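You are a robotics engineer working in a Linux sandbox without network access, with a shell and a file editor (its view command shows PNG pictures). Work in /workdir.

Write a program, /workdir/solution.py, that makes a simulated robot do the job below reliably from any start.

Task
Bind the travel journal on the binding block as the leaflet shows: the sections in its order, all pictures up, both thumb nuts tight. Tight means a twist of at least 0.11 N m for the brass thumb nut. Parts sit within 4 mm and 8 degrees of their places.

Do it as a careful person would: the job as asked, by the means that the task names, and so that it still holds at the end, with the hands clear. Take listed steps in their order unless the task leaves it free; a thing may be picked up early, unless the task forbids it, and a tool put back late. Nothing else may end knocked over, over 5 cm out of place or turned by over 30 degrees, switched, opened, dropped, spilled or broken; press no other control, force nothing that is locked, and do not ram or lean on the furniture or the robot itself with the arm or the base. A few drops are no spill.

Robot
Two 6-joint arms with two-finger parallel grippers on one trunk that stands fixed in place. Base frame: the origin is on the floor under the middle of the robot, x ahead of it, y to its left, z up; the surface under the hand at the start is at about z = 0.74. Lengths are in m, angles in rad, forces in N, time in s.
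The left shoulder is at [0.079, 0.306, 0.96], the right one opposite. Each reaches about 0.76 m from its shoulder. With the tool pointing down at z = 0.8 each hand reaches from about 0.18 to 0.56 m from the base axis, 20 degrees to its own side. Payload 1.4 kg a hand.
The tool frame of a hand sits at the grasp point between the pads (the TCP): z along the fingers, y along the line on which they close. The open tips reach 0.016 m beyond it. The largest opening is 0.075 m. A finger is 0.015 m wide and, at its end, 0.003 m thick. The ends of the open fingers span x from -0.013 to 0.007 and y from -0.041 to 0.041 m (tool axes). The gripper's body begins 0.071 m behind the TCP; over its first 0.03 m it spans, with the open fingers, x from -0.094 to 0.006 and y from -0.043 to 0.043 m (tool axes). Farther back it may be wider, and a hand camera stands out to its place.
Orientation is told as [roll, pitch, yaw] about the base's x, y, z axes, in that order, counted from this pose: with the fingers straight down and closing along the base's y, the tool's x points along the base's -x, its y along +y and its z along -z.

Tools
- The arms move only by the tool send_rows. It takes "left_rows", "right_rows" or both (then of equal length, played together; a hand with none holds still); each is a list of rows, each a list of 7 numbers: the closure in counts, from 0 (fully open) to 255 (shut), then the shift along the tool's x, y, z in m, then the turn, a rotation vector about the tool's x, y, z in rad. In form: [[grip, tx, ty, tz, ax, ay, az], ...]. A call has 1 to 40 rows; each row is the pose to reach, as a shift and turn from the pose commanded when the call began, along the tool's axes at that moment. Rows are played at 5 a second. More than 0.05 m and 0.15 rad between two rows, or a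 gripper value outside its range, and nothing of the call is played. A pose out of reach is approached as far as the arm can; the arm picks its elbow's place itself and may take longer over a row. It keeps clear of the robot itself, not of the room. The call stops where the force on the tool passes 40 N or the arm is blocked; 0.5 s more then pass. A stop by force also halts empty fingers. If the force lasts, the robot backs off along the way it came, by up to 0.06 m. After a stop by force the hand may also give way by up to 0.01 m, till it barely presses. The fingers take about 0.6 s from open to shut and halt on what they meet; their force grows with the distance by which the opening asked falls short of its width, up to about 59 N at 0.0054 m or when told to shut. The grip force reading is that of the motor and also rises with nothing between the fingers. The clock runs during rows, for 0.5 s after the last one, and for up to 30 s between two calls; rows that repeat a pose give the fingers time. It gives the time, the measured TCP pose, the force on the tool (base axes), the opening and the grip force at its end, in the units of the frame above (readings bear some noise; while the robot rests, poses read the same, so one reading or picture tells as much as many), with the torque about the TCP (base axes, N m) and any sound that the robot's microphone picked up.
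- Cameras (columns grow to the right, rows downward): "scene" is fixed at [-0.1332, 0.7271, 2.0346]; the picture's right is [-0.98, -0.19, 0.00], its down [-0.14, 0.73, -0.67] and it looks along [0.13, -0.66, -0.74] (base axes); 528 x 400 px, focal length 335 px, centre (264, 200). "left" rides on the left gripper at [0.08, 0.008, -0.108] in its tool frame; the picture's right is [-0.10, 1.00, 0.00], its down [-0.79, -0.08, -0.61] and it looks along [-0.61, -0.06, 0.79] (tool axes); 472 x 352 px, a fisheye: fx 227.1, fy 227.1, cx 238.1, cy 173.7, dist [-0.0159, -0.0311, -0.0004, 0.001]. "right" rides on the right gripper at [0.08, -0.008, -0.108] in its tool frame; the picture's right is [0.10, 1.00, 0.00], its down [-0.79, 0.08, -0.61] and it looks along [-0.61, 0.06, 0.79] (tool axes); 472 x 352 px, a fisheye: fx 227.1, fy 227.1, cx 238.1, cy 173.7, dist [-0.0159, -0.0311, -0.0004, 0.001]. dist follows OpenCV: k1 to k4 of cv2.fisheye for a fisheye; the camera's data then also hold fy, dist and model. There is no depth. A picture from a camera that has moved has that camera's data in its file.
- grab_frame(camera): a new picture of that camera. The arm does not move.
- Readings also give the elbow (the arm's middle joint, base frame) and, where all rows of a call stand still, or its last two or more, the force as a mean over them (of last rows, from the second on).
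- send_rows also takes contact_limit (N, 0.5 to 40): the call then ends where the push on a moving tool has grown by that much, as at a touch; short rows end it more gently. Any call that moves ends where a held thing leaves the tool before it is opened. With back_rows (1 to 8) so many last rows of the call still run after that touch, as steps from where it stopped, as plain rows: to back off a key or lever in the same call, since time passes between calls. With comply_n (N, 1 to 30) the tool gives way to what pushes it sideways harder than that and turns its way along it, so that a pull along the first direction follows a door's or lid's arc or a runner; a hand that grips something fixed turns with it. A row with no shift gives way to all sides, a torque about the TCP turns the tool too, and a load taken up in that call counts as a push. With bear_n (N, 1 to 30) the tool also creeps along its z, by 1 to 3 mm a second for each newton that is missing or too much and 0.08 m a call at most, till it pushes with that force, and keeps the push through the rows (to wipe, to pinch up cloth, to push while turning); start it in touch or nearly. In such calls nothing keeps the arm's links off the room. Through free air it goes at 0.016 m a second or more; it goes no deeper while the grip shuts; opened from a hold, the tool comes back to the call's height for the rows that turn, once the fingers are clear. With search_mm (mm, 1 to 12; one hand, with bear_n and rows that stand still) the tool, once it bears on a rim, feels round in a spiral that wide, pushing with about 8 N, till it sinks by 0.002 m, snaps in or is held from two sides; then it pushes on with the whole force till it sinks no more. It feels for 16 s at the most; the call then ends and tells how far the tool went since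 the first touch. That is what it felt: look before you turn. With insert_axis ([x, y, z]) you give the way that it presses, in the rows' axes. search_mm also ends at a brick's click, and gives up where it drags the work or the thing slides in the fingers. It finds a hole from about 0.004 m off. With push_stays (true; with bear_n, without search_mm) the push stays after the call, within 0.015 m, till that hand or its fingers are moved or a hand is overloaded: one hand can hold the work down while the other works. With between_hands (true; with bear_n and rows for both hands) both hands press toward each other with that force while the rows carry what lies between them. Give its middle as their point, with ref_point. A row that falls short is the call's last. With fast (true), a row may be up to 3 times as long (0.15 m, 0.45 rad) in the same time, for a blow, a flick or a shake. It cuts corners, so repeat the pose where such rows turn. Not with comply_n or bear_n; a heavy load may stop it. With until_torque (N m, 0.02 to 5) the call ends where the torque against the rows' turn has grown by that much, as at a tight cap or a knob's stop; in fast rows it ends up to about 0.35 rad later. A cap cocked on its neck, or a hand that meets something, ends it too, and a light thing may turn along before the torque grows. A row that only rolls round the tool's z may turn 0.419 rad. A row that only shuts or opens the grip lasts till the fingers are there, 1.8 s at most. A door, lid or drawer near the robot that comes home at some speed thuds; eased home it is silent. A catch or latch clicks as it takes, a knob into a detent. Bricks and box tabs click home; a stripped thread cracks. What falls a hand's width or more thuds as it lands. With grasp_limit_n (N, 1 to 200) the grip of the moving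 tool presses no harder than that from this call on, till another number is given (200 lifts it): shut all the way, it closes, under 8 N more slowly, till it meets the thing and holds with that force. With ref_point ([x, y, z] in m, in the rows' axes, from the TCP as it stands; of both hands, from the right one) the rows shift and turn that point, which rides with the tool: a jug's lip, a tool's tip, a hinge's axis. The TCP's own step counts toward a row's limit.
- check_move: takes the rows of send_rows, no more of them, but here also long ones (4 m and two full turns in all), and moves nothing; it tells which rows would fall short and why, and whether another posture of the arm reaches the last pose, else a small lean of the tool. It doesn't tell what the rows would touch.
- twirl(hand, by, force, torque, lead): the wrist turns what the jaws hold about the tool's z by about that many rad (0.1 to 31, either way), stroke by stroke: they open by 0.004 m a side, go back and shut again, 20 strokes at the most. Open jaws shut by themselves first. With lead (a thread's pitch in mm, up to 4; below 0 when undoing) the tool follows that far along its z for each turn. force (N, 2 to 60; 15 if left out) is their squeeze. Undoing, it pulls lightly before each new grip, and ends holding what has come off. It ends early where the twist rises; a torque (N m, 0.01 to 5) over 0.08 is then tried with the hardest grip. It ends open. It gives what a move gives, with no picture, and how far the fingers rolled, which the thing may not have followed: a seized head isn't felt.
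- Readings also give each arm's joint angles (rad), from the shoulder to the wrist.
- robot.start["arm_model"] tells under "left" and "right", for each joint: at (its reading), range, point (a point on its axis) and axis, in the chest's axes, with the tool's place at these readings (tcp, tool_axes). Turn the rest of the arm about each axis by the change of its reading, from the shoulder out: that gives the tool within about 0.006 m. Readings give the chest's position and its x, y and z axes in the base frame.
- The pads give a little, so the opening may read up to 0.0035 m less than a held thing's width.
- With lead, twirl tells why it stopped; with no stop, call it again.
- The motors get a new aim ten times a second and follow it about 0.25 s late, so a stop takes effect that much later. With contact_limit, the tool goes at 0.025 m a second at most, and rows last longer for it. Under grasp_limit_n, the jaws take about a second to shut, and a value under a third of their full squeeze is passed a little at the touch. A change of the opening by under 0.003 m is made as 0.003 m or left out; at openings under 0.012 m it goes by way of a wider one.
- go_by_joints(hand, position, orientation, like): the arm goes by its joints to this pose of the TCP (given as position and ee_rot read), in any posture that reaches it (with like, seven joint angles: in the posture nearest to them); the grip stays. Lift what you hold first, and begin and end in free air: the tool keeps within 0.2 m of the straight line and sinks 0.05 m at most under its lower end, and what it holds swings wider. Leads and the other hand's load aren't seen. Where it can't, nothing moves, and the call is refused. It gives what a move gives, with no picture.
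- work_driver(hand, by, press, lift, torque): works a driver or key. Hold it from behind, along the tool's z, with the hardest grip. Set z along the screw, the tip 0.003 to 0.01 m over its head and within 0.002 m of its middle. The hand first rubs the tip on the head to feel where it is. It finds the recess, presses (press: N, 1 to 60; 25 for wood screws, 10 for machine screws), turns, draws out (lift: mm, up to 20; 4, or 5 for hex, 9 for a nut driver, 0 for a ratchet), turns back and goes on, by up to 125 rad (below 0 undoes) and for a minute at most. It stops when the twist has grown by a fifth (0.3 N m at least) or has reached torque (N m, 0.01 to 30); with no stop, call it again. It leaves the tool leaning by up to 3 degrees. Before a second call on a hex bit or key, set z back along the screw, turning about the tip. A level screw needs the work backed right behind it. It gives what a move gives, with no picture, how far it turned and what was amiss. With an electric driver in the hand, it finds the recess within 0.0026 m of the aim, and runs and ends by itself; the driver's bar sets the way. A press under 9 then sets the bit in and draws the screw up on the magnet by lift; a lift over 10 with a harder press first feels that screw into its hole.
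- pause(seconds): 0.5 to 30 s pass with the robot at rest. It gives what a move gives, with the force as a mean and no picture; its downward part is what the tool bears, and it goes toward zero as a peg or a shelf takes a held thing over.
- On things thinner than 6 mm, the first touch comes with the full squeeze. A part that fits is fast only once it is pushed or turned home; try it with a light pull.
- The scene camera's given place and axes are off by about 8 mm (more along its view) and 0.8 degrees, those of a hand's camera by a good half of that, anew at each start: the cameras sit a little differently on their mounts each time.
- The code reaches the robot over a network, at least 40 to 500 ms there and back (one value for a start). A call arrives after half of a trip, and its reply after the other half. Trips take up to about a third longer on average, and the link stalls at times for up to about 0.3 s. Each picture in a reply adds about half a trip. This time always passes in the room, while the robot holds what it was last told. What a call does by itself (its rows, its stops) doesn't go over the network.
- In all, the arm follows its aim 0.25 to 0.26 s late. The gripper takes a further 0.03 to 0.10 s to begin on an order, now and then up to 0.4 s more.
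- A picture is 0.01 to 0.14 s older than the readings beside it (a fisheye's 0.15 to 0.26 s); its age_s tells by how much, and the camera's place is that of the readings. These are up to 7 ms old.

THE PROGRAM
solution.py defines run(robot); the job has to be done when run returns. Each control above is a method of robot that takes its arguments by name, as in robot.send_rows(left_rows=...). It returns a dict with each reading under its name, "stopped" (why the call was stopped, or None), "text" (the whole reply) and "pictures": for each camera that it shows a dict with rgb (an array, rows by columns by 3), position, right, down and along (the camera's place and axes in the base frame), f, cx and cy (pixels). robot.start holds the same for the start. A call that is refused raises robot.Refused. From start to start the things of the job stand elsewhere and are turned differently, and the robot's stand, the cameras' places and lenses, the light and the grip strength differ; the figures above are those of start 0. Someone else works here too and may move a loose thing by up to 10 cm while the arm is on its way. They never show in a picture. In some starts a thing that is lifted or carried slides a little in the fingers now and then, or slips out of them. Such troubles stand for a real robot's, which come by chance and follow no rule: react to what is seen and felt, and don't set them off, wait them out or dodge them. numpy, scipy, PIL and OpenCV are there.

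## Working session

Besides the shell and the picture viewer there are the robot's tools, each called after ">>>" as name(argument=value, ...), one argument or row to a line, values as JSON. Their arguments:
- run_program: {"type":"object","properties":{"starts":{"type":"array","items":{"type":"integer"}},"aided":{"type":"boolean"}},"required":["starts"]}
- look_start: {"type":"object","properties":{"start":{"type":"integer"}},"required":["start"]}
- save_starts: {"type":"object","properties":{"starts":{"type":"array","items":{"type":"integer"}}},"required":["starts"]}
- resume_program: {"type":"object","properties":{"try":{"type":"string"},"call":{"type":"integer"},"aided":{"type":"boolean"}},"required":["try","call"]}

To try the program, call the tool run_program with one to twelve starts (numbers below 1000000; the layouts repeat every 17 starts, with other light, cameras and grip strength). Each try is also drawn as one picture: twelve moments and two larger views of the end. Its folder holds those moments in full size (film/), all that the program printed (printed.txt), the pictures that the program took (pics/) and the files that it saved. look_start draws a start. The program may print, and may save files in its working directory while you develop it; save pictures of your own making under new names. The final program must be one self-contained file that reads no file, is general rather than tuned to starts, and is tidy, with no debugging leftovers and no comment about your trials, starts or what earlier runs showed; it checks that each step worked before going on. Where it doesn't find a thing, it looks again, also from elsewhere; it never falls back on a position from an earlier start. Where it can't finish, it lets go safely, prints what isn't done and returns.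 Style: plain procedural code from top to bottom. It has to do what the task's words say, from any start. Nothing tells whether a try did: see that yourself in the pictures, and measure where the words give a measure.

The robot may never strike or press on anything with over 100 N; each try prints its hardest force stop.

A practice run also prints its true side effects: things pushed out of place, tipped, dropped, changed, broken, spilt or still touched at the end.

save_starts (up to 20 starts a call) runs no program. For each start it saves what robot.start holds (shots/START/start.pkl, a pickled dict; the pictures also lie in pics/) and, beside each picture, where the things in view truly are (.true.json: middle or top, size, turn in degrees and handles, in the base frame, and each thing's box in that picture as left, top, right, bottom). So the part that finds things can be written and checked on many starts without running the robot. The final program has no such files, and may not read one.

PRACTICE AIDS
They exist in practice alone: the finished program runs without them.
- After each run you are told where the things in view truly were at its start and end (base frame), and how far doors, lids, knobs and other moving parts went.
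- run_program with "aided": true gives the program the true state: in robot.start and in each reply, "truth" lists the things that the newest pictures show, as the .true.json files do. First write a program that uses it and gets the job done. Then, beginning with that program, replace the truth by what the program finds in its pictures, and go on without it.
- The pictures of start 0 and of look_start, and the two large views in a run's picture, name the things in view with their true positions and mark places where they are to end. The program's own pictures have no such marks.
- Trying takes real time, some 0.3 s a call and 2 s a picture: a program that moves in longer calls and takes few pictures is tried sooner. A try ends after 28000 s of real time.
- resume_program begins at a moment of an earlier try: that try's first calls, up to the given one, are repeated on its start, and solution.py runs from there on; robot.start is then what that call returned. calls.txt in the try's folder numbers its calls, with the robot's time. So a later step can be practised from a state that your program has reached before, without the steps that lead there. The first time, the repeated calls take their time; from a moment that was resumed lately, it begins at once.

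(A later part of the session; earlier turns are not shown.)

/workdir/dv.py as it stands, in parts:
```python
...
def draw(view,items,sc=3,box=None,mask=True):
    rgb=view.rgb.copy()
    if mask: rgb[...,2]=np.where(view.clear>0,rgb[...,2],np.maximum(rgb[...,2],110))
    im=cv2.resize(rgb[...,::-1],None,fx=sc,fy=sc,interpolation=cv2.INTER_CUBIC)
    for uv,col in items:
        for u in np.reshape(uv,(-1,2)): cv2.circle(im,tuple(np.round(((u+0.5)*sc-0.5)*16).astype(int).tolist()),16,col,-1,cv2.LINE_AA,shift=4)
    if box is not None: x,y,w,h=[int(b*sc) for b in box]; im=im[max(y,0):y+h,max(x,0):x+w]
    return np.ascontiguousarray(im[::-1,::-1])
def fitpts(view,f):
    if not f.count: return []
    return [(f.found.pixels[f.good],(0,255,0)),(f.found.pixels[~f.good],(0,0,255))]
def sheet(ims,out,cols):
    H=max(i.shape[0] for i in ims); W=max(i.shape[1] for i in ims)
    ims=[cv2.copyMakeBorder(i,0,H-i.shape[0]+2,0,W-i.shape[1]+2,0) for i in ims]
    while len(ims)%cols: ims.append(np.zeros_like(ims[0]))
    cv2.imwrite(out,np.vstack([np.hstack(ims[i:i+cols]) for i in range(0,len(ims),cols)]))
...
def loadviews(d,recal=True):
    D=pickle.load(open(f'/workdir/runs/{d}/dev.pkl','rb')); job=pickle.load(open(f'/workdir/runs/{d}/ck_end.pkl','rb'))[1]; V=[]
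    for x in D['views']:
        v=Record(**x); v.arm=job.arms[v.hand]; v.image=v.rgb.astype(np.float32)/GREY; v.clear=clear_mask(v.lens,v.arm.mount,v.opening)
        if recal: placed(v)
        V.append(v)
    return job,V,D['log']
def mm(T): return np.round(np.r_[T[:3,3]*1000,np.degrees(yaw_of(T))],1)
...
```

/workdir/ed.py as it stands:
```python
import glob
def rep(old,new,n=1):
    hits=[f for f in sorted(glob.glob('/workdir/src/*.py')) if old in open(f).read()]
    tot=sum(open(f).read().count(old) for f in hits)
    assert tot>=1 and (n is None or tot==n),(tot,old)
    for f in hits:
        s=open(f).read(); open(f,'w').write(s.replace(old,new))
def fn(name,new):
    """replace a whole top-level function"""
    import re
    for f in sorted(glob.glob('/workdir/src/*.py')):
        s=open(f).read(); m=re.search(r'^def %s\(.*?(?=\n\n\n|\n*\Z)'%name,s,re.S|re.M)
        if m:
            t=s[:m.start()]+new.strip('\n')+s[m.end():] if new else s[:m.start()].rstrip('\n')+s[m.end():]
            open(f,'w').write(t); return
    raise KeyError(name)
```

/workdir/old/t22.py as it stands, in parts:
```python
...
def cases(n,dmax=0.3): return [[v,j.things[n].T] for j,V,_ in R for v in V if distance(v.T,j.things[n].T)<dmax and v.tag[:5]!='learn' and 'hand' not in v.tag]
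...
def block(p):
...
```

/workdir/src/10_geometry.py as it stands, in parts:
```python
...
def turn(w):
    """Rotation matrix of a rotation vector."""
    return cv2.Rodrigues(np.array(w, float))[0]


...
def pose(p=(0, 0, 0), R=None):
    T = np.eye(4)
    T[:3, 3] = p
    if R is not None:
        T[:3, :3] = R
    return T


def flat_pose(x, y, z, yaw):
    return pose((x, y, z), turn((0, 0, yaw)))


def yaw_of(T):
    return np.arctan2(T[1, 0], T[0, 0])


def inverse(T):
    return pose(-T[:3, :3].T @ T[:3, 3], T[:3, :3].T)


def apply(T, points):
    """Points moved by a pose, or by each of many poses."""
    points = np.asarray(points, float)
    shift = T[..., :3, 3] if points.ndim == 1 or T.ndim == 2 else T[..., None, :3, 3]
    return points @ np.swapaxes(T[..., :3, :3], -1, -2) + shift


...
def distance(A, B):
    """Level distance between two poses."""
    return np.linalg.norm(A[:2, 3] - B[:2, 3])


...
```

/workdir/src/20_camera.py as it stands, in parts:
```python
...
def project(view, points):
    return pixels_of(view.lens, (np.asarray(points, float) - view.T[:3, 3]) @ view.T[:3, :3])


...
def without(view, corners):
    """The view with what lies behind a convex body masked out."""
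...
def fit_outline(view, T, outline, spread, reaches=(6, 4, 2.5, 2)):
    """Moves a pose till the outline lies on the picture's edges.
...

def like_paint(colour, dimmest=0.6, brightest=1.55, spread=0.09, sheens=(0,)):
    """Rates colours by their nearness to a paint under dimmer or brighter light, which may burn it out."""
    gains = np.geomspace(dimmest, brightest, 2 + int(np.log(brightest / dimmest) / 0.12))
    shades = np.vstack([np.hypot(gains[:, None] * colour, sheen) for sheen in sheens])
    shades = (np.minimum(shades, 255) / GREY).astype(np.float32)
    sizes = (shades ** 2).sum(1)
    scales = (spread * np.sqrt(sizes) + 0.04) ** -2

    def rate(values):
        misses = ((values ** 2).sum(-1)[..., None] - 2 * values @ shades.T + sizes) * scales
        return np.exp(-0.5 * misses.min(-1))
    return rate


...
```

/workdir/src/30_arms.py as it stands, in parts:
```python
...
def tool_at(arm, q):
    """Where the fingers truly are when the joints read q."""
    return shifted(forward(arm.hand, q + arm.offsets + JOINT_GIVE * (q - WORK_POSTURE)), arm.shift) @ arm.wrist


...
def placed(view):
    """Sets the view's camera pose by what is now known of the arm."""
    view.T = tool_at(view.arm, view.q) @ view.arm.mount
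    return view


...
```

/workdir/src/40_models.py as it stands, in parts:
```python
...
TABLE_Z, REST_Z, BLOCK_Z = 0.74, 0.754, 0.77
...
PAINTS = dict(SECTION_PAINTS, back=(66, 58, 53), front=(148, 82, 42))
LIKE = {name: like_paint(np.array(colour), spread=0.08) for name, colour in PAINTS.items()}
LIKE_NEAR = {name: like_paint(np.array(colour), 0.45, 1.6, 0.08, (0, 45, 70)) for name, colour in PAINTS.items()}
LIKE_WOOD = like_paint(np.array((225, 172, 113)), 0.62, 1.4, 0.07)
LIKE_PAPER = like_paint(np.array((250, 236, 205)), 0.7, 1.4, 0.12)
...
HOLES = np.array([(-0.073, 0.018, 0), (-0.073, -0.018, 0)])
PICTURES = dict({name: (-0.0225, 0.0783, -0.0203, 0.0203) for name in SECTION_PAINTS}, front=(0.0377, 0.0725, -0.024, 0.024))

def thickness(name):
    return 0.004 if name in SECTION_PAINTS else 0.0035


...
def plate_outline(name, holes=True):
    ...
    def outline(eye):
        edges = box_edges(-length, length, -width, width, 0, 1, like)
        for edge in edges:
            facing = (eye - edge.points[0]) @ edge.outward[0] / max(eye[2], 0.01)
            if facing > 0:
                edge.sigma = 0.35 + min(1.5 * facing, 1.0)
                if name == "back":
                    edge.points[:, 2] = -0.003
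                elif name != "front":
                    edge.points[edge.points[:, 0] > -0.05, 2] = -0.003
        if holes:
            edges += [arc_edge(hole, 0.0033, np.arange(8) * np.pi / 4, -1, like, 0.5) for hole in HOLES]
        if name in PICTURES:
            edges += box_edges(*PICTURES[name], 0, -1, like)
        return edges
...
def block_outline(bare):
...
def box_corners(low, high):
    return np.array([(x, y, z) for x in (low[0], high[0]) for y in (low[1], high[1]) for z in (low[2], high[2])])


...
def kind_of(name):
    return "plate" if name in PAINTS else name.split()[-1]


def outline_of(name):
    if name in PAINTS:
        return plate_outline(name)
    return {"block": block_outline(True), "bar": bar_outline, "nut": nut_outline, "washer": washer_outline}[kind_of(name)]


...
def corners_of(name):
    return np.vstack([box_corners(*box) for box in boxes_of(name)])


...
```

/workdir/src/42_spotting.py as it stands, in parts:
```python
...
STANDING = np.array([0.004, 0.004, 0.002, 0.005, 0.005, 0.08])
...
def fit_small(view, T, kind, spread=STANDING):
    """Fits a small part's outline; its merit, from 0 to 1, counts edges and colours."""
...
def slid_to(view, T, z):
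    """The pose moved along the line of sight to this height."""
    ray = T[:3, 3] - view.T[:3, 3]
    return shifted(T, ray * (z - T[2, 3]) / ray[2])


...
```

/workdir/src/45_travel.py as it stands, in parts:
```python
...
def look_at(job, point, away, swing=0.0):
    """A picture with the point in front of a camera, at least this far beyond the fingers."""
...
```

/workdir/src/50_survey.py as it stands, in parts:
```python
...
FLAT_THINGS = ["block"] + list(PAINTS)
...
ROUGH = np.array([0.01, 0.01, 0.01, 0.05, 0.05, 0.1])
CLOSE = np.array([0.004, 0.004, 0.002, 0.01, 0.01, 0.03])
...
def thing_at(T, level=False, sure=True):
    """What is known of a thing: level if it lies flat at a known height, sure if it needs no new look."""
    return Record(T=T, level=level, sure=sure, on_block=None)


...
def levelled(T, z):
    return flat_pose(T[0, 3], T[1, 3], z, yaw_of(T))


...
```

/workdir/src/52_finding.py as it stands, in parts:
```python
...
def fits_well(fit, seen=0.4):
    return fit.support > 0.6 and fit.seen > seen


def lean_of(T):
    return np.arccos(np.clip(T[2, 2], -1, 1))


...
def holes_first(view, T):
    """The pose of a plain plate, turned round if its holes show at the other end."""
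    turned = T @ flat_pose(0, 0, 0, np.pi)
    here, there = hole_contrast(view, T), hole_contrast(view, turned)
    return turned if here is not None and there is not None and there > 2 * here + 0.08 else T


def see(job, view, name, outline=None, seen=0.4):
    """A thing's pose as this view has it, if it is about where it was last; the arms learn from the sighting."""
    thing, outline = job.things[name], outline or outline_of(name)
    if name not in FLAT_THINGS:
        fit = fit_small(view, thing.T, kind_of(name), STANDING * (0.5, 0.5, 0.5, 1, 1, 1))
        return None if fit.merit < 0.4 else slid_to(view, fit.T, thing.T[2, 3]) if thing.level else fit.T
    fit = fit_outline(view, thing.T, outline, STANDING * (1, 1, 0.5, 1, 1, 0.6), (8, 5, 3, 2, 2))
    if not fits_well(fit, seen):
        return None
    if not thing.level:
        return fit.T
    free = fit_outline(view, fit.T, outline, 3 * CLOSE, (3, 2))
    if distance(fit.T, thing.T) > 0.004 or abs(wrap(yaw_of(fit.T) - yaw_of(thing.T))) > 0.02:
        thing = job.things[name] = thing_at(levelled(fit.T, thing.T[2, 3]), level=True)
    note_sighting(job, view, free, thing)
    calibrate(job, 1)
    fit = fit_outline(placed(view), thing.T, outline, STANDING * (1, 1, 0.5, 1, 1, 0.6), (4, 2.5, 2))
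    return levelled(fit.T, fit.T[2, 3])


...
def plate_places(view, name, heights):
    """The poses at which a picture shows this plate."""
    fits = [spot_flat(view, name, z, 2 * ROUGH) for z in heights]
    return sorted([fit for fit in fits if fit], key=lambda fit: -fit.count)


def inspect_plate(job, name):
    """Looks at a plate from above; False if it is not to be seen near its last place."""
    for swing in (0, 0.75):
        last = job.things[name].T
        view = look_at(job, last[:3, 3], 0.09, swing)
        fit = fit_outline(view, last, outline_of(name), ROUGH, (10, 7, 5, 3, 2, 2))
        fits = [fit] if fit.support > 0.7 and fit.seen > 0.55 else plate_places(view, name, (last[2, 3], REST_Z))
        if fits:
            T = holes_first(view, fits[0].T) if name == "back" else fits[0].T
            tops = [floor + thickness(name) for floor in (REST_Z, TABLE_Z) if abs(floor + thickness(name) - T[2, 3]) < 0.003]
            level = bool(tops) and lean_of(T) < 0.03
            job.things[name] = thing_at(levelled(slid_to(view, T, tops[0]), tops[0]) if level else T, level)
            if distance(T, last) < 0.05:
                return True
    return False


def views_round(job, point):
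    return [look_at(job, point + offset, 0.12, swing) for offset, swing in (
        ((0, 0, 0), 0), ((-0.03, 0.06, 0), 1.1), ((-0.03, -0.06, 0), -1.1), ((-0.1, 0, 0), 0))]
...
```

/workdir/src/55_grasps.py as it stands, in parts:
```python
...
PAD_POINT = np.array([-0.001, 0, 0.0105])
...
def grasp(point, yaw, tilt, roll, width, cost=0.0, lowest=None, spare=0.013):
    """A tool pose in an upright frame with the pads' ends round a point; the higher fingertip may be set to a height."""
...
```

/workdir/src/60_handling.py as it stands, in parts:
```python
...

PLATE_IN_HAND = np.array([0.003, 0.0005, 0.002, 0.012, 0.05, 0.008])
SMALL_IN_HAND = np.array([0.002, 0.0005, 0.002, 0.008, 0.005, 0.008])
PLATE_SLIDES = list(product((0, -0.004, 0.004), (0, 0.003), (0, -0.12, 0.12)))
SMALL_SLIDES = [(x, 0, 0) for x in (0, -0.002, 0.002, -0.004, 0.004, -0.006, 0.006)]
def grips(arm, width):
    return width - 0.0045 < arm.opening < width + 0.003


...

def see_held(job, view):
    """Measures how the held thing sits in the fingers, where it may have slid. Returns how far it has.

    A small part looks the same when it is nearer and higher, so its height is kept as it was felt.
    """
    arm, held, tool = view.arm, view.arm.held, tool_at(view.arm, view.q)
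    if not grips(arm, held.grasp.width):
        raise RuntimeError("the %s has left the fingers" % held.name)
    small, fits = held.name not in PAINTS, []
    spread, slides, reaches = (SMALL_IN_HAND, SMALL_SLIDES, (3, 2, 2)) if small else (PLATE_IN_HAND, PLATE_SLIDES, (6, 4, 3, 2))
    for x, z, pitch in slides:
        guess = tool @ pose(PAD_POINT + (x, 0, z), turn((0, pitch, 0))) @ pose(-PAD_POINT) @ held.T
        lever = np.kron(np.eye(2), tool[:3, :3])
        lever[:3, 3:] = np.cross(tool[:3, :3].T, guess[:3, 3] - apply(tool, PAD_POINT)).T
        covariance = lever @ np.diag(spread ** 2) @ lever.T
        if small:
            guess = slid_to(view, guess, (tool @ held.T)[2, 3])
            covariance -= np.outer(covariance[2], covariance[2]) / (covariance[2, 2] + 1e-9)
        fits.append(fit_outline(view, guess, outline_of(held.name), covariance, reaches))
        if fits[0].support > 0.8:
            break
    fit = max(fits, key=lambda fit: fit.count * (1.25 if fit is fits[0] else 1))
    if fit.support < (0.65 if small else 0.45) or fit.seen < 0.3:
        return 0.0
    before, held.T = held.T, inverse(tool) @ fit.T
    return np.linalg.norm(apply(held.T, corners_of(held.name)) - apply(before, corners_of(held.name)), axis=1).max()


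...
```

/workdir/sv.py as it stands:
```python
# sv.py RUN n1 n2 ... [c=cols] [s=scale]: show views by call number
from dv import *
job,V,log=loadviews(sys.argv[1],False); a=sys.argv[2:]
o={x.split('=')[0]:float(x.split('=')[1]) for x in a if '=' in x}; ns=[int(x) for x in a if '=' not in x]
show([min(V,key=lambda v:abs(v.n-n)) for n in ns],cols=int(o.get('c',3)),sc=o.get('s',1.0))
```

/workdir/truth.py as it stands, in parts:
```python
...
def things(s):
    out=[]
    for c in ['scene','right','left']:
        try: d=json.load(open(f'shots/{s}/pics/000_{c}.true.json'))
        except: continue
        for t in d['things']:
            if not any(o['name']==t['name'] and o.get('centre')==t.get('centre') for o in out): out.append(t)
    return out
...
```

View /workdir/v/a.png

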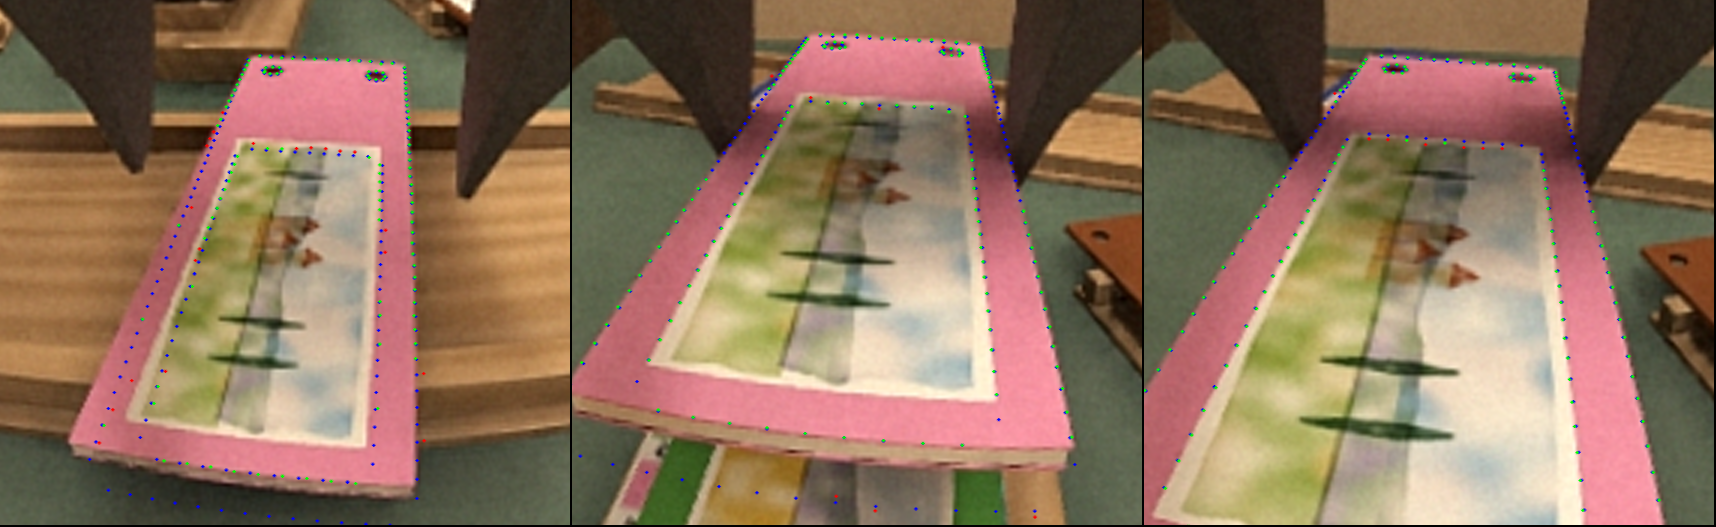

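```bash
cd /workdir
cp -r src old/src_026; sed -n 140,219p src/40_models.py; sed -n 1,94p src/20_camera.py | grep -n "^def \|^[A-Z_]* =" 
```

```text
    return edges


def nut_outline(eye):
    end = np.copysign(NUT_HEIGHT / 2, eye[2])
    edges = rod_edges(np.zeros(3), NUT_RADIUS, -0.005, 0.005, eye, like_brass, 0.5)
    edges.append(arc_edge((0, 0, end), NUT_RADIUS, arc_toward(-eye, 13, 1.35), 1, like_brass))
    edges.append(arc_edge((0, 0, -end), NUT_RADIUS, arc_toward(eye, 9, 1.35), 1, like_brass, 0.7))
    if abs(unit(eye)[2]) > 0.5:
        edges.append(arc_edge((0, 0, end), 0.0028, np.arange(10) * np.pi / 5, -1, like_brighter))
    return edges


def washer_outline(eye):
    top = (0, 0, WASHER_HEIGHT / 2)
    return [arc_edge(top, WASHER_RADIUS, arc_toward(-eye, 24, 3.01), 1, like_any),
            arc_edge(top, 0.0034, arc_toward(-eye, 9, 1.9), -1, like_brighter)]


def kind_of(name):
    return "plate" if name in PAINTS else name.split()[-1]


def outline_of(name):
    if name in PAINTS:
        return plate_outline(name)
    return {"block": block_outline(True), "bar": bar_outline, "nut": nut_outline, "washer": washer_outline}[kind_of(name)]


def boxes_of(name):
    """Boxes, each as its lowest and highest corner, that hold a thing."""
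    if name in PAINTS:
        return [(np.r_[-PLATE_HALF, -thickness(name)], np.r_[PLATE_HALF, 0])]
    if name == "block":
        return [(np.r_[-BLOCK_HALF, TABLE_Z - BLOCK_Z], np.r_[BLOCK_HALF, BLOCK_BASE]),
                ((-0.09, -0.034, BLOCK_BASE), (-0.057, 0.034, 0)), ((-0.057, -0.022, BLOCK_BASE), (0.087, 0.022, 0))]
    if name == "bar":
        return [(np.r_[-BAR_HALF, 0], np.r_[BAR_HALF, BAR_THICKNESS])] + [
            ((-POST_RADIUS, y - POST_RADIUS, 0), (POST_RADIUS, y + POST_RADIUS, POST_TOP)) for y in (POST_Y, -POST_Y)]
    half = np.array((NUT_RADIUS, NUT_RADIUS, NUT_HEIGHT / 2) if kind_of(name) == "nut" else
                    (WASHER_RADIUS, WASHER_RADIUS, WASHER_HEIGHT / 2))
    return [(-half, half)]


def corners_of(name):
    return np.vstack([box_corners(*box) for box in boxes_of(name)])


def paint_misses(colour):
    """How unlike each paint a colour is, allowing for more or less light and for sheen."""
    gains, sheens = [a.reshape(-1, 1) for a in np.meshgrid(np.geomspace(0.55, 1.7, 40), np.arange(-30, 61, 5))]
    odd = (np.log(gains[:, 0]) / 0.2) ** 2 + (sheens[:, 0] / 15) ** 2
    return {name: ((((np.clip(gains * paint + sheens, 0, 255) - colour) / (4 + 0.025 * colour)) ** 2).sum(1) + odd).min()
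            for name, paint in PAINTS.items()}


def colour_at(view, points):
    """The middle colour at those points that the view shows, or None."""
    pixels = project(view, points)
    shown = sample(view.clear, pixels) > 0.99
    return np.median(sample(view.image, pixels)[shown], 0) * GREY if shown.sum() >= 4 else None


def has_paint(view, T, name):
    colour = colour_at(view, apply(T, plate_marks(name)[0][1]))
    misses = paint_misses(colour) if colour is not None else None
    return misses is not None and misses[name] < min(misses.values()) + 3


def spot_flat(view, name, z, spread):
    """Looks all over a picture for the block or a plate that lies at about this height."""
    plan = from_above(view, z + (BLOCK_BASE / 2 if name == "block" else 0), 0.0025)
    best = None
    for T in match_pattern(plan, block_marks() if name == "block" else plate_marks(name), np.arange(48) * np.pi / 24):
        T[2, 3] = z
        fit = fit_outline(view, T, outline_of(name), spread, (10, 7, 5, 3, 2, 2))
        if fit.support > 0.6 and fit.seen > 0.55 and (best is None or fit.count > best.count):
            if name == "block" or has_paint(view, fit.T, name):
                best = fit
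    return best
5:GREY = 110.0
8:def make_lens(picture):
13:def distortion(lens, angle):
18:def pixels_of(lens, points):
25:def rays_of(lens, pixels):
35:def project(view, points):
39:def on_plane(view, pixels, z):
45:def sample(image, pixels):
56:FINGER_OUTLINE = 1e-3 * np.array([(6.3, 17.6, -37.9), (5.75, 7.4, -12.4), (5.4, 2.55, 15.9), (4.55, 0.3, 16.0),
58:FINGER_ROOT = 1e-3 * np.array([(-70, 3, -58), (6, 0, -66), (6, 27, -64), (6, 24, -50)])
59:TIP_DEPTH = 0.016
60:GRIPPER_FRONT = 1e-3 * np.array([(6, y, -60) for y in np.linspace(-64, 64, 9)])
63:def clear_mask(lens, mount, opening):
82:def without(view, corners):
```

```bash
cd /workdir && cat > ev.py <<'E'
# offline check of flat fits against truth
from dv import *
import time
KEY={'back':'back cover','front':'front cover','block':'binding block'}
def truth(v,name):
    t=[t for t in v.truth or [] if KEY.get(name,name+' journal') in t['name'] and 'centre' in t]
    return t[0] if t else None
def err(v,name,T):
    t=truth(v,name)
    if t is None: return np.full(3,np.nan)
    return (T[:3,:3].T@(apply(T,(0,0,-.015 if name=='block' else -.002))-t['centre']))*1e3
SH=[(0,0),(4,0),(-4,0),(8,0),(-8,0),(0,4),(0,-4)]
rows=[]
for run in sys.argv[1:]:
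    job,V,log=loadviews(run,False)
    for v in V:
        tag,name=v.tag.split(':'); cases=[]
        tool=v.T@inverse(v.mount)
        if v.held and v.held[0] in PAINTS: cases.append(('held',v.held[0],tool@v.held[1],outline_of(v.held[0]),v,(0.003,0.003,0.002,0.03,0.03,0.01),(6,4,3,2)))
        elif tag=='pick' and name in PAINTS: cases.append(('see',name,v.things[name],outline_of(name),v,STANDING*(1,1,.5,1,1,.6),(8,5,3,2,2)))
        if tag=='look_at_block' and name:
            B=v.things['block']; h=sum(thickness(n) for n in PAINTS if n in v.things and distance(v.things[n],B)<0.01)
            c=without(without(v,apply(tool@v.held[1],corners_of(v.held[0]))),apply(B,box_corners((-0.087,-0.031,0),(0.087,0.031,h))))
            t=truth(v,'block'); B=flat_pose(*t['centre'][:2],.77,yaw_of(B)) if t else B
            cases.append(('block','block',B,block_outline(False),c,STANDING*(1,1,.5,1,1,.6),(8,5,3,2,2)))
        for kind,name,T,o,vv,sp,re in cases:
            F=[fit_outline(vv,T@pose((a/1e3,b/1e3,0)),o,sp,re) for a,b in SH]
            b=max(F,key=lambda f:f.count)
            wrong=[f for f in F if distance(f.T,b.T)>0.003]
            rows.append((run,v.n,kind,name,F[0].support,b.support,b.seen,distance(F[0].T,b.T)*1e3,max([f.count/max(b.count,1) for f in wrong],default=0),err(v,name,F[0].T),err(v,name,b.T)))
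for kind in ('held','see','block'):
    R=[r for r in rows if r[2]==kind]; print(kind,len(R),'best support pct',np.percentile([r[5] for r in R],[2,10,50,90]),'wrong/best',np.percentile([r[8] for r in R],[50,90,98]),'rms first',np.sqrt(np.nanmean([r[9]**2 for r in R],0)),'best',np.sqrt(np.nanmean([r[10]**2 for r in R],0)))
    for r in [r for r in R if r[7]>2 or abs(r[10][0])>3.5][:14]: print('   ',r[0],r[1],r[3],'s0 %.2f sb %.2f v %.2f d %.1f w %.2f'%r[4:9],r[9].round(1),r[10].round(1))
E
(OMP_NUM_THREADS=1 python ev.py 026_start2 026_start6 > v/e1.txt 2>&1 & OMP_NUM_THREADS=1 python ev.py 026_start14 022_start5 > v/e2.txt 2>&1; wait; cat v/e1.txt v/e2.txt)
```

```text
held 105 best support pct [0.69 0.79 0.88 0.95] wrong/best [0.76 0.93 0.96] rms first [3.17 1.44 1.93] best [1.25 1.44 1.72]
    026_start2 155 back s0 0.87 sb 0.87 v 0.82 d 0.0 w 0.78 [ 4.6  3.2 -2.1] [ 4.6  3.2 -2.1]
    026_start2 275 teal s0 0.91 sb 0.91 v 0.87 d 0.0 w 0.00 [3.7 2.4 1. ] [3.7 2.4 1. ]
    026_start2 352 pink s0 0.65 sb 0.79 v 0.87 d 9.4 w 0.95 [6.6 1.4 1.4] [-2.8  1.7  0.9]
    026_start2 354 pink s0 0.69 sb 0.75 v 0.86 d 6.5 w 0.93 [4.7 1.5 1.9] [-1.7  1.5  1.3]
    026_start2 359 pink s0 0.66 sb 0.79 v 0.87 d 6.6 w 0.84 [ 4.9 -0.1  1.9] [-1.6 -0.1  1.3]
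    026_start2 363 pink s0 0.80 sb 0.84 v 0.85 d 6.7 w 0.93 [6.8 0.6 2.8] [0.2 0.5 2.2]
    026_start2 365 pink s0 0.82 sb 0.88 v 0.85 d 6.7 w 0.92 [6.3 0.8 2.6] [-0.4  0.7  2. ]
    026_start2 369 pink s0 0.79 sb 0.80 v 0.85 d 6.7 w 0.97 [7.1 0.7 2.7] [0.5 0.6 2. ]
    026_start2 373 pink s0 0.79 sb 0.86 v 0.85 d 6.8 w 0.89 [6.5 1.  3.3] [-0.2  1.   2.6]
    026_start2 377 pink s0 0.77 sb 0.83 v 0.85 d 6.7 w 0.94 [7.  1.2 2.8] [0.4 1.  2.1]
    026_start2 385 pink s0 0.79 sb 0.82 v 0.85 d 6.7 w 0.97 [6.6 0.2 3. ] [-0.   0.3  2.2]
    026_start2 389 pink s0 0.80 sb 0.83 v 0.85 d 6.6 w 0.96 [6.9 0.3 3.1] [0.3 0.2 2.4]
    026_start2 397 pink s0 0.78 sb 0.82 v 0.85 d 6.6 w 0.95 [6.5 0.3 2.4] [-0.1  0.3  1.7]
    026_start2 401 pink s0 0.78 sb 0.83 v 0.85 d 6.6 w 0.93 [7.4 0.6 3.2] [0.8 0.6 2.5]
see 28 best support pct [0.75 0.79 0.96 1.  ] wrong/best [0.   0.89 0.9 ] rms first [1.77 1.41 1.51] best [1.41 1.43 1.47]
    026_start2 335 pink s0 0.72 sb 0.82 v 1.00 d 6.4 w 0.88 [ 4.  -1.7 -2.4] [-2.4 -1.7 -3.4]
    026_start2 345 pink s0 0.65 sb 0.74 v 1.00 d 6.6 w 0.89 [ 4.5 -1.9 -1.9] [-2.1 -1.9 -2.9]
block 42 best support pct [0.   0.35 0.88 0.94] wrong/best [0.64 0.87 0.95] rms first [1.45 1.05 0.62] best [1.65 2.52 0.67]
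    026_start2 177 block s0 0.00 sb 0.34 v 0.32 d 8.4 w 0.00 [0. 0. 0.] [1.6 8.3 0.1]
    026_start2 196 block s0 0.96 sb 0.41 v 0.49 d 12.8 w 0.82 [-1.4 -1.  -0. ] [-1.3 11.8 -0.6]
    026_start2 377 block s0 0.70 sb 0.89 v 0.07 d 2.2 w 0.88 [-2.   0.1  0.2] [-0.2  1.3  0.3]
    026_start2 408 block s0 0.62 sb 0.80 v 0.14 d 4.8 w 0.94 [-0.1  0.1 -0.5] [-4.9 -0.  -0.4]
    026_start2 419 block s0 0.71 sb 0.71 v 0.10 d 0.0 w 1.00 [-3.8  1.4  0.6] [-3.8  1.4  0.6]
    026_start2 480 block s0 0.00 sb 0.55 v 0.07 d 4.0 w 0.00 [0. 0. 0.] [-0.5  4.   0.1]
held 67 best support pct [0.62 0.68 0.88 0.95] wrong/best [0.76 0.85 0.91] rms first [0.92 0.97 1.7 ] best [0.96 0.98 1.69]
    022_start5 305 pink s0 0.80 sb 0.83 v 0.77 d 2.3 w 0.87 [0.4 0.3 0.2] [2.7 0.4 0.5]
see 21 best support pct [0.87 0.9  0.98 1.  ] wrong/best [0.   0.81 0.82] rms first [1.49 0.9  0.74] best [1.49 0.9  0.74]
    026_start14 278 front s0 0.96 sb 0.96 v 1.00 d 0.0 w 0.48 [-4.6  0.1 -2.5] [-4.6  0.1 -2.5]
block 52 best support pct [0.82 0.91 0.97 1.  ] wrong/best [0.54 0.84 0.92] rms first [1.09 0.69 0.74] best [0.84 0.68 0.76]
    026_start14 315 block s0 0.82 sb 1.00 v 0.31 d 6.5 w 0.84 [-5.1  0.5  0.2] [1.3 0.2 1.6]
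```

```bash
cd /workdir && python - <<'E'
from ed import *
rep('''                elif name != "front":
                    edge.points[edge.points[:, 0] > -0.05, 2] = -0.003
''','''                elif name != "front":
                    blurred = np.linalg.norm(eye - edge.points, axis=1) > NEAR_SIGHT * facing / np.hypot(1, facing)
                    edge.points[:, 2] = np.where(blurred, -0.003 * (edge.points[:, 0] > -0.05), -0.0005)
''')
rep('''PICTURES = dict(''','''NEAR_SIGHT = 0.16  # within this distance the paper in a section's side shows apart from its paint
PICTURES = dict(''')
E
sed -i 's/for r in \[r for r in R if r\[7\]>2 or abs(r\[10\]\[0\])>3.5\]\[:14\]/for r in [r for r in R if r[7]>2 or abs(r[10][0])>3.5][:7]/; s/b=max(F,key=lambda f:f.count)/sc=lambda f:f.count*f.support**2; b=max(F,key=sc)/; s/f.count\/max(b.count,1)/sc(f)\/max(sc(b),1)/' ev.py
(OMP_NUM_THREADS=1 python ev.py 026_start2 026_start6 > v/e1.txt 2>&1 & OMP_NUM_THREADS=1 python ev.py 026_start14 022_start5 > v/e2.txt 2>&1; wait; cat v/e1.txt v/e2.txt)
```

```text
held 105 best support pct [0.69 0.79 0.88 0.95] wrong/best [0.46 0.8  0.87] rms first [3.09 1.44 1.92] best [1.3  1.44 1.73]
    026_start2 155 back s0 0.87 sb 0.87 v 0.82 d 0.0 w 0.48 [ 4.6  3.2 -2.1] [ 4.6  3.2 -2.1]
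    026_start2 275 teal s0 0.91 sb 0.91 v 0.87 d 0.0 w 0.00 [3.7 2.4 1. ] [3.7 2.4 1. ]
    026_start2 352 pink s0 0.66 sb 0.79 v 0.87 d 7.5 w 0.79 [4.7 1.3 1.4] [-2.7  1.7  0.9]
    026_start2 354 pink s0 0.69 sb 0.74 v 0.87 d 3.0 w 1.00 [4.7 1.5 1.9] [1.8 1.5 1.6]
    026_start2 359 pink s0 0.65 sb 0.76 v 0.87 d 6.5 w 0.84 [ 5.  -0.1  1.9] [-1.5 -0.1  1.4]
    026_start2 363 pink s0 0.87 sb 0.87 v 0.85 d 3.0 w 0.77 [3.1 0.5 2.4] [0.2 0.5 2.2]
    026_start2 365 pink s0 0.84 sb 0.86 v 0.86 d 7.0 w 0.92 [6.3 0.8 2.6] [-0.6  0.8  1.9]
see 28 best support pct [0.74 0.79 0.96 1.  ] wrong/best [0.   0.7  0.73] rms first [1.77 1.41 1.51] best [1.4  1.43 1.47]
    026_start2 335 pink s0 0.72 sb 0.82 v 1.00 d 6.4 w 0.68 [ 4.  -1.7 -2.4] [-2.4 -1.7 -3.4]
    026_start2 345 pink s0 0.65 sb 0.73 v 1.00 d 6.7 w 0.73 [ 4.5 -1.9 -1.9] [-2.2 -1.9 -2.9]
block 42 best support pct [0.   0.36 0.89 0.96] wrong/best [0.26 0.57 0.75] rms first [1.45 1.05 0.62] best [1.66 1.76 0.67]
    026_start2 177 block s0 0.00 sb 0.34 v 0.32 d 8.4 w 0.00 [0. 0. 0.] [1.6 8.3 0.1]
    026_start2 377 block s0 0.70 sb 0.89 v 0.07 d 2.2 w 0.45 [-2.   0.1  0.2] [-0.2  1.3  0.3]
    026_start2 408 block s0 0.62 sb 0.80 v 0.14 d 4.8 w 0.75 [-0.1  0.1 -0.5] [-4.9 -0.  -0.4]
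    026_start2 419 block s0 0.71 sb 0.71 v 0.10 d 0.0 w 0.77 [-3.8  1.4  0.6] [-3.8  1.4  0.6]
    026_start2 480 block s0 0.00 sb 0.55 v 0.07 d 4.0 w 0.00 [0. 0. 0.] [-0.5  4.   0.1]
held 67 best support pct [0.62 0.68 0.88 0.95] wrong/best [0.4  0.53 0.8 ] rms first [0.92 0.97 1.7 ] best [0.95 0.98 1.69]
    022_start5 305 pink s0 0.80 sb 0.83 v 0.77 d 2.3 w 0.50 [0.4 0.3 0.2] [2.7 0.4 0.5]
see 21 best support pct [0.87 0.9  0.98 1.  ] wrong/best [0.   0.42 0.5 ] rms first [1.49 0.9  0.74] best [1.49 0.9  0.74]
    026_start14 278 front s0 0.96 sb 0.96 v 1.00 d 0.0 w 0.11 [-4.6  0.1 -2.5] [-4.6  0.1 -2.5]
block 52 best support pct [0.82 0.91 0.97 1.  ] wrong/best [0.17 0.56 0.71] rms first [1.09 0.69 0.74] best [0.84 0.68 0.76]
    026_start14 315 block s0 0.82 sb 1.00 v 0.31 d 6.5 w 0.56 [-5.1  0.5  0.2] [1.3 0.2 1.6]
```

```bash
cd /workdir && cat > a.py <<'E'
from dv import *
ims=[]
for run,n,name,du in (('026_start2',359,'pink',-.0065),('026_start2',365,'pink',-.007),('022_start5',305,'pink',0)):
    job,V,log=loadviews(run,False)
    v=[v for v in V if v.n==n][0]
    T=v.T@inverse(v.mount)@v.held[1]@pose((du,0,0))
    f=fit_outline(v,T,outline_of(name),(0.003,0.003,0.002,0.03,0.03,0.01),(6,4,3,2))
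    E=outline_of(name)(apply(inverse(f.T),v.T[:3,3]))
    print(n,f.support,f.seen,mm(f.T),[ (k,int((f.found.edge[f.good]==k).sum()),len(e.points)) for k,e in enumerate(E)])
    ims.append(draw(v,[(project(v,apply(f.T,np.vstack([e.points for e in E]))),(255,0,0))]+fitpts(v,f),sc=2.2,box=(135,20,230,200),mask=False))
sheet(ims,'v/a.png',3)
E
python a.py
```

```text
359 0.7650602409638554 0.8645833333333334 [509.2  21.6 833.3 -96.8] [(0, 16, 42), (1, 26, 42), (2, 12, 13), (3, 6, 13), (4, 5, 8), (5, 5, 8), (6, 22, 24), (7, 18, 24), (8, 8, 9), (9, 9, 9)]
365 0.8466257668711656 0.8489583333333334 [508.8  21.3 830.9 -96.6] [(0, 30, 42), (1, 26, 42), (2, 13, 13), (3, 11, 13), (4, 7, 8), (5, 8, 8), (6, 15, 24), (7, 18, 24), (8, 3, 9), (9, 7, 9)]
305 0.7960526315789473 0.7916666666666666 [364.3  10.6 836.2 -89.3] [(0, 31, 42), (1, 21, 42), (2, 7, 13), (3, 1, 13), (4, 0, 8), (5, 8, 8), (6, 22, 24), (7, 24, 24), (8, 0, 9), (9, 7, 9)]
```

View /workdir/v/a.png

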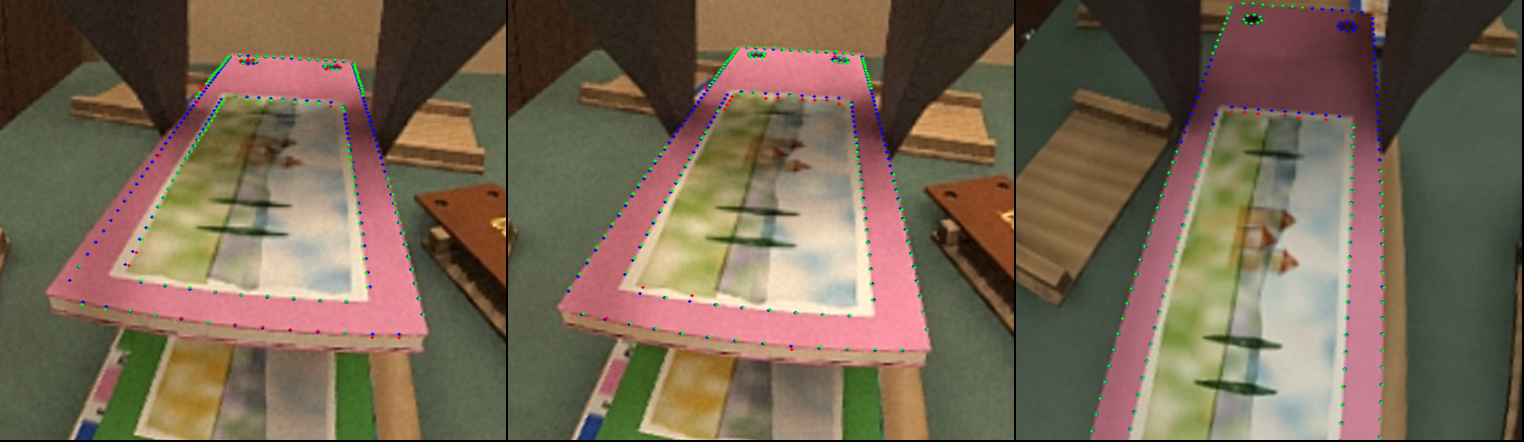

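```bash
cd /workdir && cat > e3.py <<'E'
from ed import *
rep('''LIKE_NEAR = {name: like_paint(np.array(colour), 0.45, 1.6''','''LIKE_NEAR = {name: like_paint(np.array(colour), 0.33 if max(colour) > 200 else 0.45, 1.6''')
rep(''', 0.08, (0, 45, 70)) for name, colour in PAINTS.items()}''',''', 0.08, (0, 45, 70))
             for name, colour in PAINTS.items()}''')
rep('''def like_paint(''','''def worth(fit):
    return fit.count * fit.support ** 2


def fit_flat(view, T, outline, spread, reaches=(8, 5, 3, 2, 2)):
    """Fits a plate or the block. Their edges run side by side, so a fit that is not good is tried from nearby too."""
    fits = [fit_outline(view, T, outline, spread, reaches)]
    for u, v in ((0, 0), (4, 0), (-4, 0), (8, 0), (-8, 0), (0, 4), (0, -4)) if fits[0].support < 0.93 else ():
        fits.append(fit_outline(view, T @ pose((u / 1000, v / 1000, 0)), outline, spread, (12, 8, 5, 3, 2, 2)))
    return max(fits, key=lambda fit: worth(fit) * (1.15 if fit is fits[0] else 1))


def like_paint(''')
rep('''        fit = fit_outline(view, T, outline_of(name), spread, (10, 7, 5, 3, 2, 2))
        if fit.support > 0.6 and fit.seen > 0.55 and (best''','''        fit = fit_outline(view, T, outline_of(name), spread, (10, 7, 5, 3, 2, 2))
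        if fit.support > 0.6 and fit.seen > 0.55 and (best''')
rep('''    fit = fit_outline(view, thing.T, outline, STANDING * (1, 1, 0.5, 1, 1, 0.6), (8, 5, 3, 2, 2))
    if not fits_well(fit, seen):''','''    fit = fit_flat(view, thing.T, outline, STANDING * (1, 1, 0.5, 1, 1, 0.6) if thing.level else 2 * CLOSE)
    if not fits_well(fit, seen):''')
rep('''    fit = fit_outline(placed(view), thing.T, outline, STANDING * (1, 1, 0.5, 1, 1, 0.6), (4, 2.5, 2))
    return levelled(fit.T, fit.T[2, 3])''','''    T = inverse(view.T) @ fit.T
    fit = fit_outline(placed(view), levelled(view.T @ T, (view.T @ T)[2, 3]), outline, STANDING * (1, 1, 0.5, 1, 1, 0.6), (3, 2))
    return levelled(fit.T, fit.T[2, 3])''')
rep('''        return None if fit.merit < 0.4 else slid_to(view, fit.T, thing.T[2, 3]) if thing.level else fit.T
''','''        if fit.merit < 0.4 and (fit.support < 0.7 or fit.seen < 0.8):
            return None
        return slid_to(view, fit.T, thing.T[2, 3]) if thing.level else fit.T
''')
fn('inspect_plate','''def inspect_plate(job, name):
    """Looks at a plate from above; False if it is not to be seen near its last place."""
    for swing in (0, 0.75):
        last = job.things[name].T
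        view = look_at(job, last[:3, 3], 0.09, swing)
        fits = [fit_outline(view, last, outline_of(name), ROUGH, (10, 7, 5, 3, 2, 2))]
        if fits[0].support < 0.9 or fits[0].seen < 0.55:
            fits += plate_places(view, name, (last[2, 3], REST_Z + thickness(name)))
            fits += [fit_flat(view, levelled(fit.T, last[2, 3]), outline_of(name), 1.5 * CLOSE) for fit in fits if fit.support > 0.4]
        fit = max(fits, key=worth)
        if fit.support > 0.65 and fit.seen > 0.55:
            T = holes_first(view, fit.T) if name == "back" else fit.T
            tops = [floor + thickness(name) for floor in (REST_Z, TABLE_Z) if abs(floor + thickness(name) - T[2, 3]) < 0.0045]
            level = bool(tops) and lean_of(T) < 0.03
            job.things[name] = thing_at(levelled(T, tops[0]) if level else T, level)
            if distance(T, last) < 0.05:
                return True
    return False
''')
fn('see_held','''def see_held(job, view):
    """Measures how the held thing sits in the fingers, where it may have slid or tipped. Returns how far it has.

    A small part looks the same when it is nearer and higher, so its height is kept as it was felt.
    """
    arm, held, tool = view.arm, view.arm.held, tool_at(view.arm, view.q)
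    if not grips(arm, held.grasp.width):
        raise RuntimeError("the %s has left the fingers" % held.name)
    small, fits = held.name not in PAINTS, []
    for x, z, pitch in SMALL_SLIDES if small else PLATE_SLIDES:
        guess = tool @ pose(PAD_POINT + (x, 0, z), turn((0, pitch, 0))) @ pose(-PAD_POINT) @ held.T
        lever = np.kron(np.eye(2), tool[:3, :3])
        lever[:3, 3:] = np.cross(tool[:3, :3].T, guess[:3, 3] - apply(tool, PAD_POINT)).T
        covariance = lever @ np.diag((SMALL_IN_HAND if small else PLATE_IN_HAND) ** 2) @ lever.T
        if small:
            covariance -= np.outer(covariance[2], covariance[2]) / (covariance[2, 2] + 1e-9)
            fits.append(fit_outline(view, slid_to(view, guess, (tool @ held.T)[2, 3]), outline_of(held.name), covariance, (3, 2, 2)))
        else:
            fits.append(fit_flat(view, guess, outline_of(held.name), covariance, (6, 4, 3, 2)))
        if fits[0].support > 0.8:
            break
    fit = max(fits, key=lambda fit: worth(fit) * ((1.9 if small else 1.3) if fit is fits[0] else 1))
    if fit.support < (0.65 if small else 0.45) or fit.seen < 0.3:
        return 0.0
    before, held.T = held.T, inverse(tool) @ fit.T
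    return np.linalg.norm(apply(held.T, corners_of(held.name)) - apply(before, corners_of(held.name)), axis=1).max()
''')
rep('PLATE_SLIDES = list(product((0, -0.004, 0.004), (0, 0.003), (0, -0.12, 0.12)))','PLATE_SLIDES = list(product((0,), (0, 0.003), (0, -0.07, 0.07, -0.14, 0.14)))')
rep('PLATE_IN_HAND = np.array([0.003, 0.0005, 0.002, 0.012, 0.05, 0.008])','PLATE_IN_HAND = np.array([0.003, 0.0005, 0.002, 0.02, 0.05, 0.01])')
E
python e3.py && cat > ev2.py <<'E'
# replays see_held on logged views
from dv import *
import time
KEY={'back':'back cover','front':'front cover'}
rows=[]; t0=time.time()
for run in sys.argv[1:]:
    job,V,log=loadviews(run,False); last=None
    for v in V:
        if not(v.held and v.held[0] in PAINTS): last=None; continue
        name=v.held[0]; t=[t for t in v.truth or [] if KEY.get(name,name+' journal') in t['name'] and 'centre' in t]
        tool=v.T@inverse(v.mount); dv_tool=lambda a,q:tool
        import dv; dv.tool_at=dv_tool; dv.grips=lambda *a:True
        v.arm.held=Record(name=name,T=v.held[1] if last is None else last,grasp=Record(width=0))
        d=dv.see_held(job,v); last=v.arm.held.T; T=tool@last
        f=fit_outline(v,T,outline_of(name),(1e-4,)*6,(2,))
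        if t: rows.append((run,v.n,name,f.support,d*1e3,(T[:3,:3].T@(apply(T,(0,0,-.002))-t[0]['centre']))*1e3,np.degrees(lean_of(T)),t[0]['tilt']))
print(len(rows),time.time()-t0,'support',np.percentile([r[3] for r in rows],[2,10,50,90]),'rms',np.sqrt(np.mean([r[5]**2 for r in rows],0)))
for r in rows:
    if abs(r[5][0])>3 or r[3]<0.7 or abs(r[6]-r[7])>1.8: print(r[0],r[1],r[2],'s%.2f d%.1f'%r[3:5],r[5].round(1),'lean %.1f true %d'%r[6:8])
E
(OMP_NUM_THREADS=1 python ev2.py 026_start2 026_start6 > v/e1.txt 2>&1 & OMP_NUM_THREADS=1 python ev2.py 026_start14 022_start5 022_start6 022_start14 > v/e2.txt 2>&1; wait; cat v/e1.txt v/e2.txt)
```

```text
105 30.803305864334106 support [0.68 0.8  0.9  0.97] rms [1.16 1.43 1.79]
026_start2 155 back s0.87 d3.1 [ 4.6  3.2 -2.1] lean 0.8 true 0
026_start2 275 teal s0.90 d1.0 [3.7 2.3 1. ] lean 1.0 true 1
026_start2 541 front s0.76 d2.5 [3.4 5.4 1. ] lean 0.6 true 1
026_start2 543 front s0.68 d8.3 [-0.3  0.9 -2.2] lean 3.9 true 3
026_start2 551 front s0.63 d0.3 [ 0.7  0.2 -0.8] lean 0.3 true 0
026_start2 571 front s0.89 d6.2 [-0.1  3.1  1.7] lean 3.7 true 1
026_start2 573 front s0.96 d3.2 [ 0.5  1.3 -0.7] lean 1.9 true 4
026_start2 592 front s0.70 d0.5 [ 0.3  1.5 -0.7] lean 0.6 true 0
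026_start6 100 back s0.63 d1.9 [0.2 0.5 0.6] lean 1.7 true 1
131 45.25264644622803 support [0.61 0.77 0.92 0.97] rms [0.86 0.83 1.83]
026_start14 114 purple s0.68 d3.0 [0.5 0.8 2.1] lean 1.3 true 0
026_start14 116 purple s0.60 d7.3 [0.3 0.9 1.9] lean 3.5 true 0
026_start14 121 purple s0.62 d0.7 [ 1.2 -1.   1.1] lean 1.3 true 3
026_start14 286 front s0.63 d0.3 [-1.3  1.1  1.7] lean 1.0 true 1
022_start6 261 front s0.66 d0.9 [-0.5  0.4  1. ] lean 0.6 true 0
022_start14 100 purple s0.64 d2.2 [0.6 0.4 1.6] lean 1.2 true 0
022_start14 102 purple s0.61 d4.4 [ 0.4 -0.2  2.3] lean 2.1 true 0
022_start14 106 purple s0.61 d4.5 [ 1.1 -1.3  0.5] lean 2.3 true 2
022_start14 109 purple s0.60 d0.2 [ 0.8 -0.1  1. ] lean 1.2 true 4
022_start14 266 front s0.66 d0.5 [-1.3  0.5  1.5] lean 0.7 true 1
```

```bash
cd /workdir && cat > ov.py <<'E'
# ov.py RUN:n[:name] ... overlay of the held (or named) thing's fit
from dv import *
ims=[]; cache={}
for a in sys.argv[1:]:
    run,n,*name=a.split(':')
    if run not in cache: cache[run]=loadviews(run,False)[1]
    v=min(cache[run],key=lambda v:abs(v.n-int(n)))
    name,T=(name[0],v.things[name[0]]) if name else (v.held[0],v.T@inverse(v.mount)@v.held[1])
    f=fit_flat(v,T,outline_of(name),(0.003,0.003,0.002,0.03,0.03,0.01),(6,4,3,2)) if name in FLAT_THINGS else fit_small(v,T,kind_of(name))
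    E=outline_of(name)(apply(inverse(f.T),v.T[:3,3])); P=project(v,apply(f.T,np.vstack([e.points for e in E])))
    print(a,name,round(f.support,2),round(f.seen,2),mm(f.T),vars(f).get('merit'))
    c=(P.max(0)+P.min(0))/2; r=min(max((P.max(0)-P.min(0)).max()*0.62,30),170); c=np.clip(c,r,(472-r,352-r))
    ims.append(draw(v,[(P,(255,0,0))]+fitpts(v,f),sc=220/r,box=(c[0]-r,c[1]-r,2*r,2*r),mask=False))
sheet(ims,'v/a.png',3)
E
python ov.py 026_start14:116 026_start14:286 026_start6:100
```

```text
026_start14:116 purple 0.6 0.66 [320.1   2.8 835.  -74.4] None
026_start14:286 front 0.62 0.83 [320.7   1.5 836.8 -74.3] None
026_start6:100 back 0.6 0.83 [408.4  68.9 832.7 -91.3] None
```

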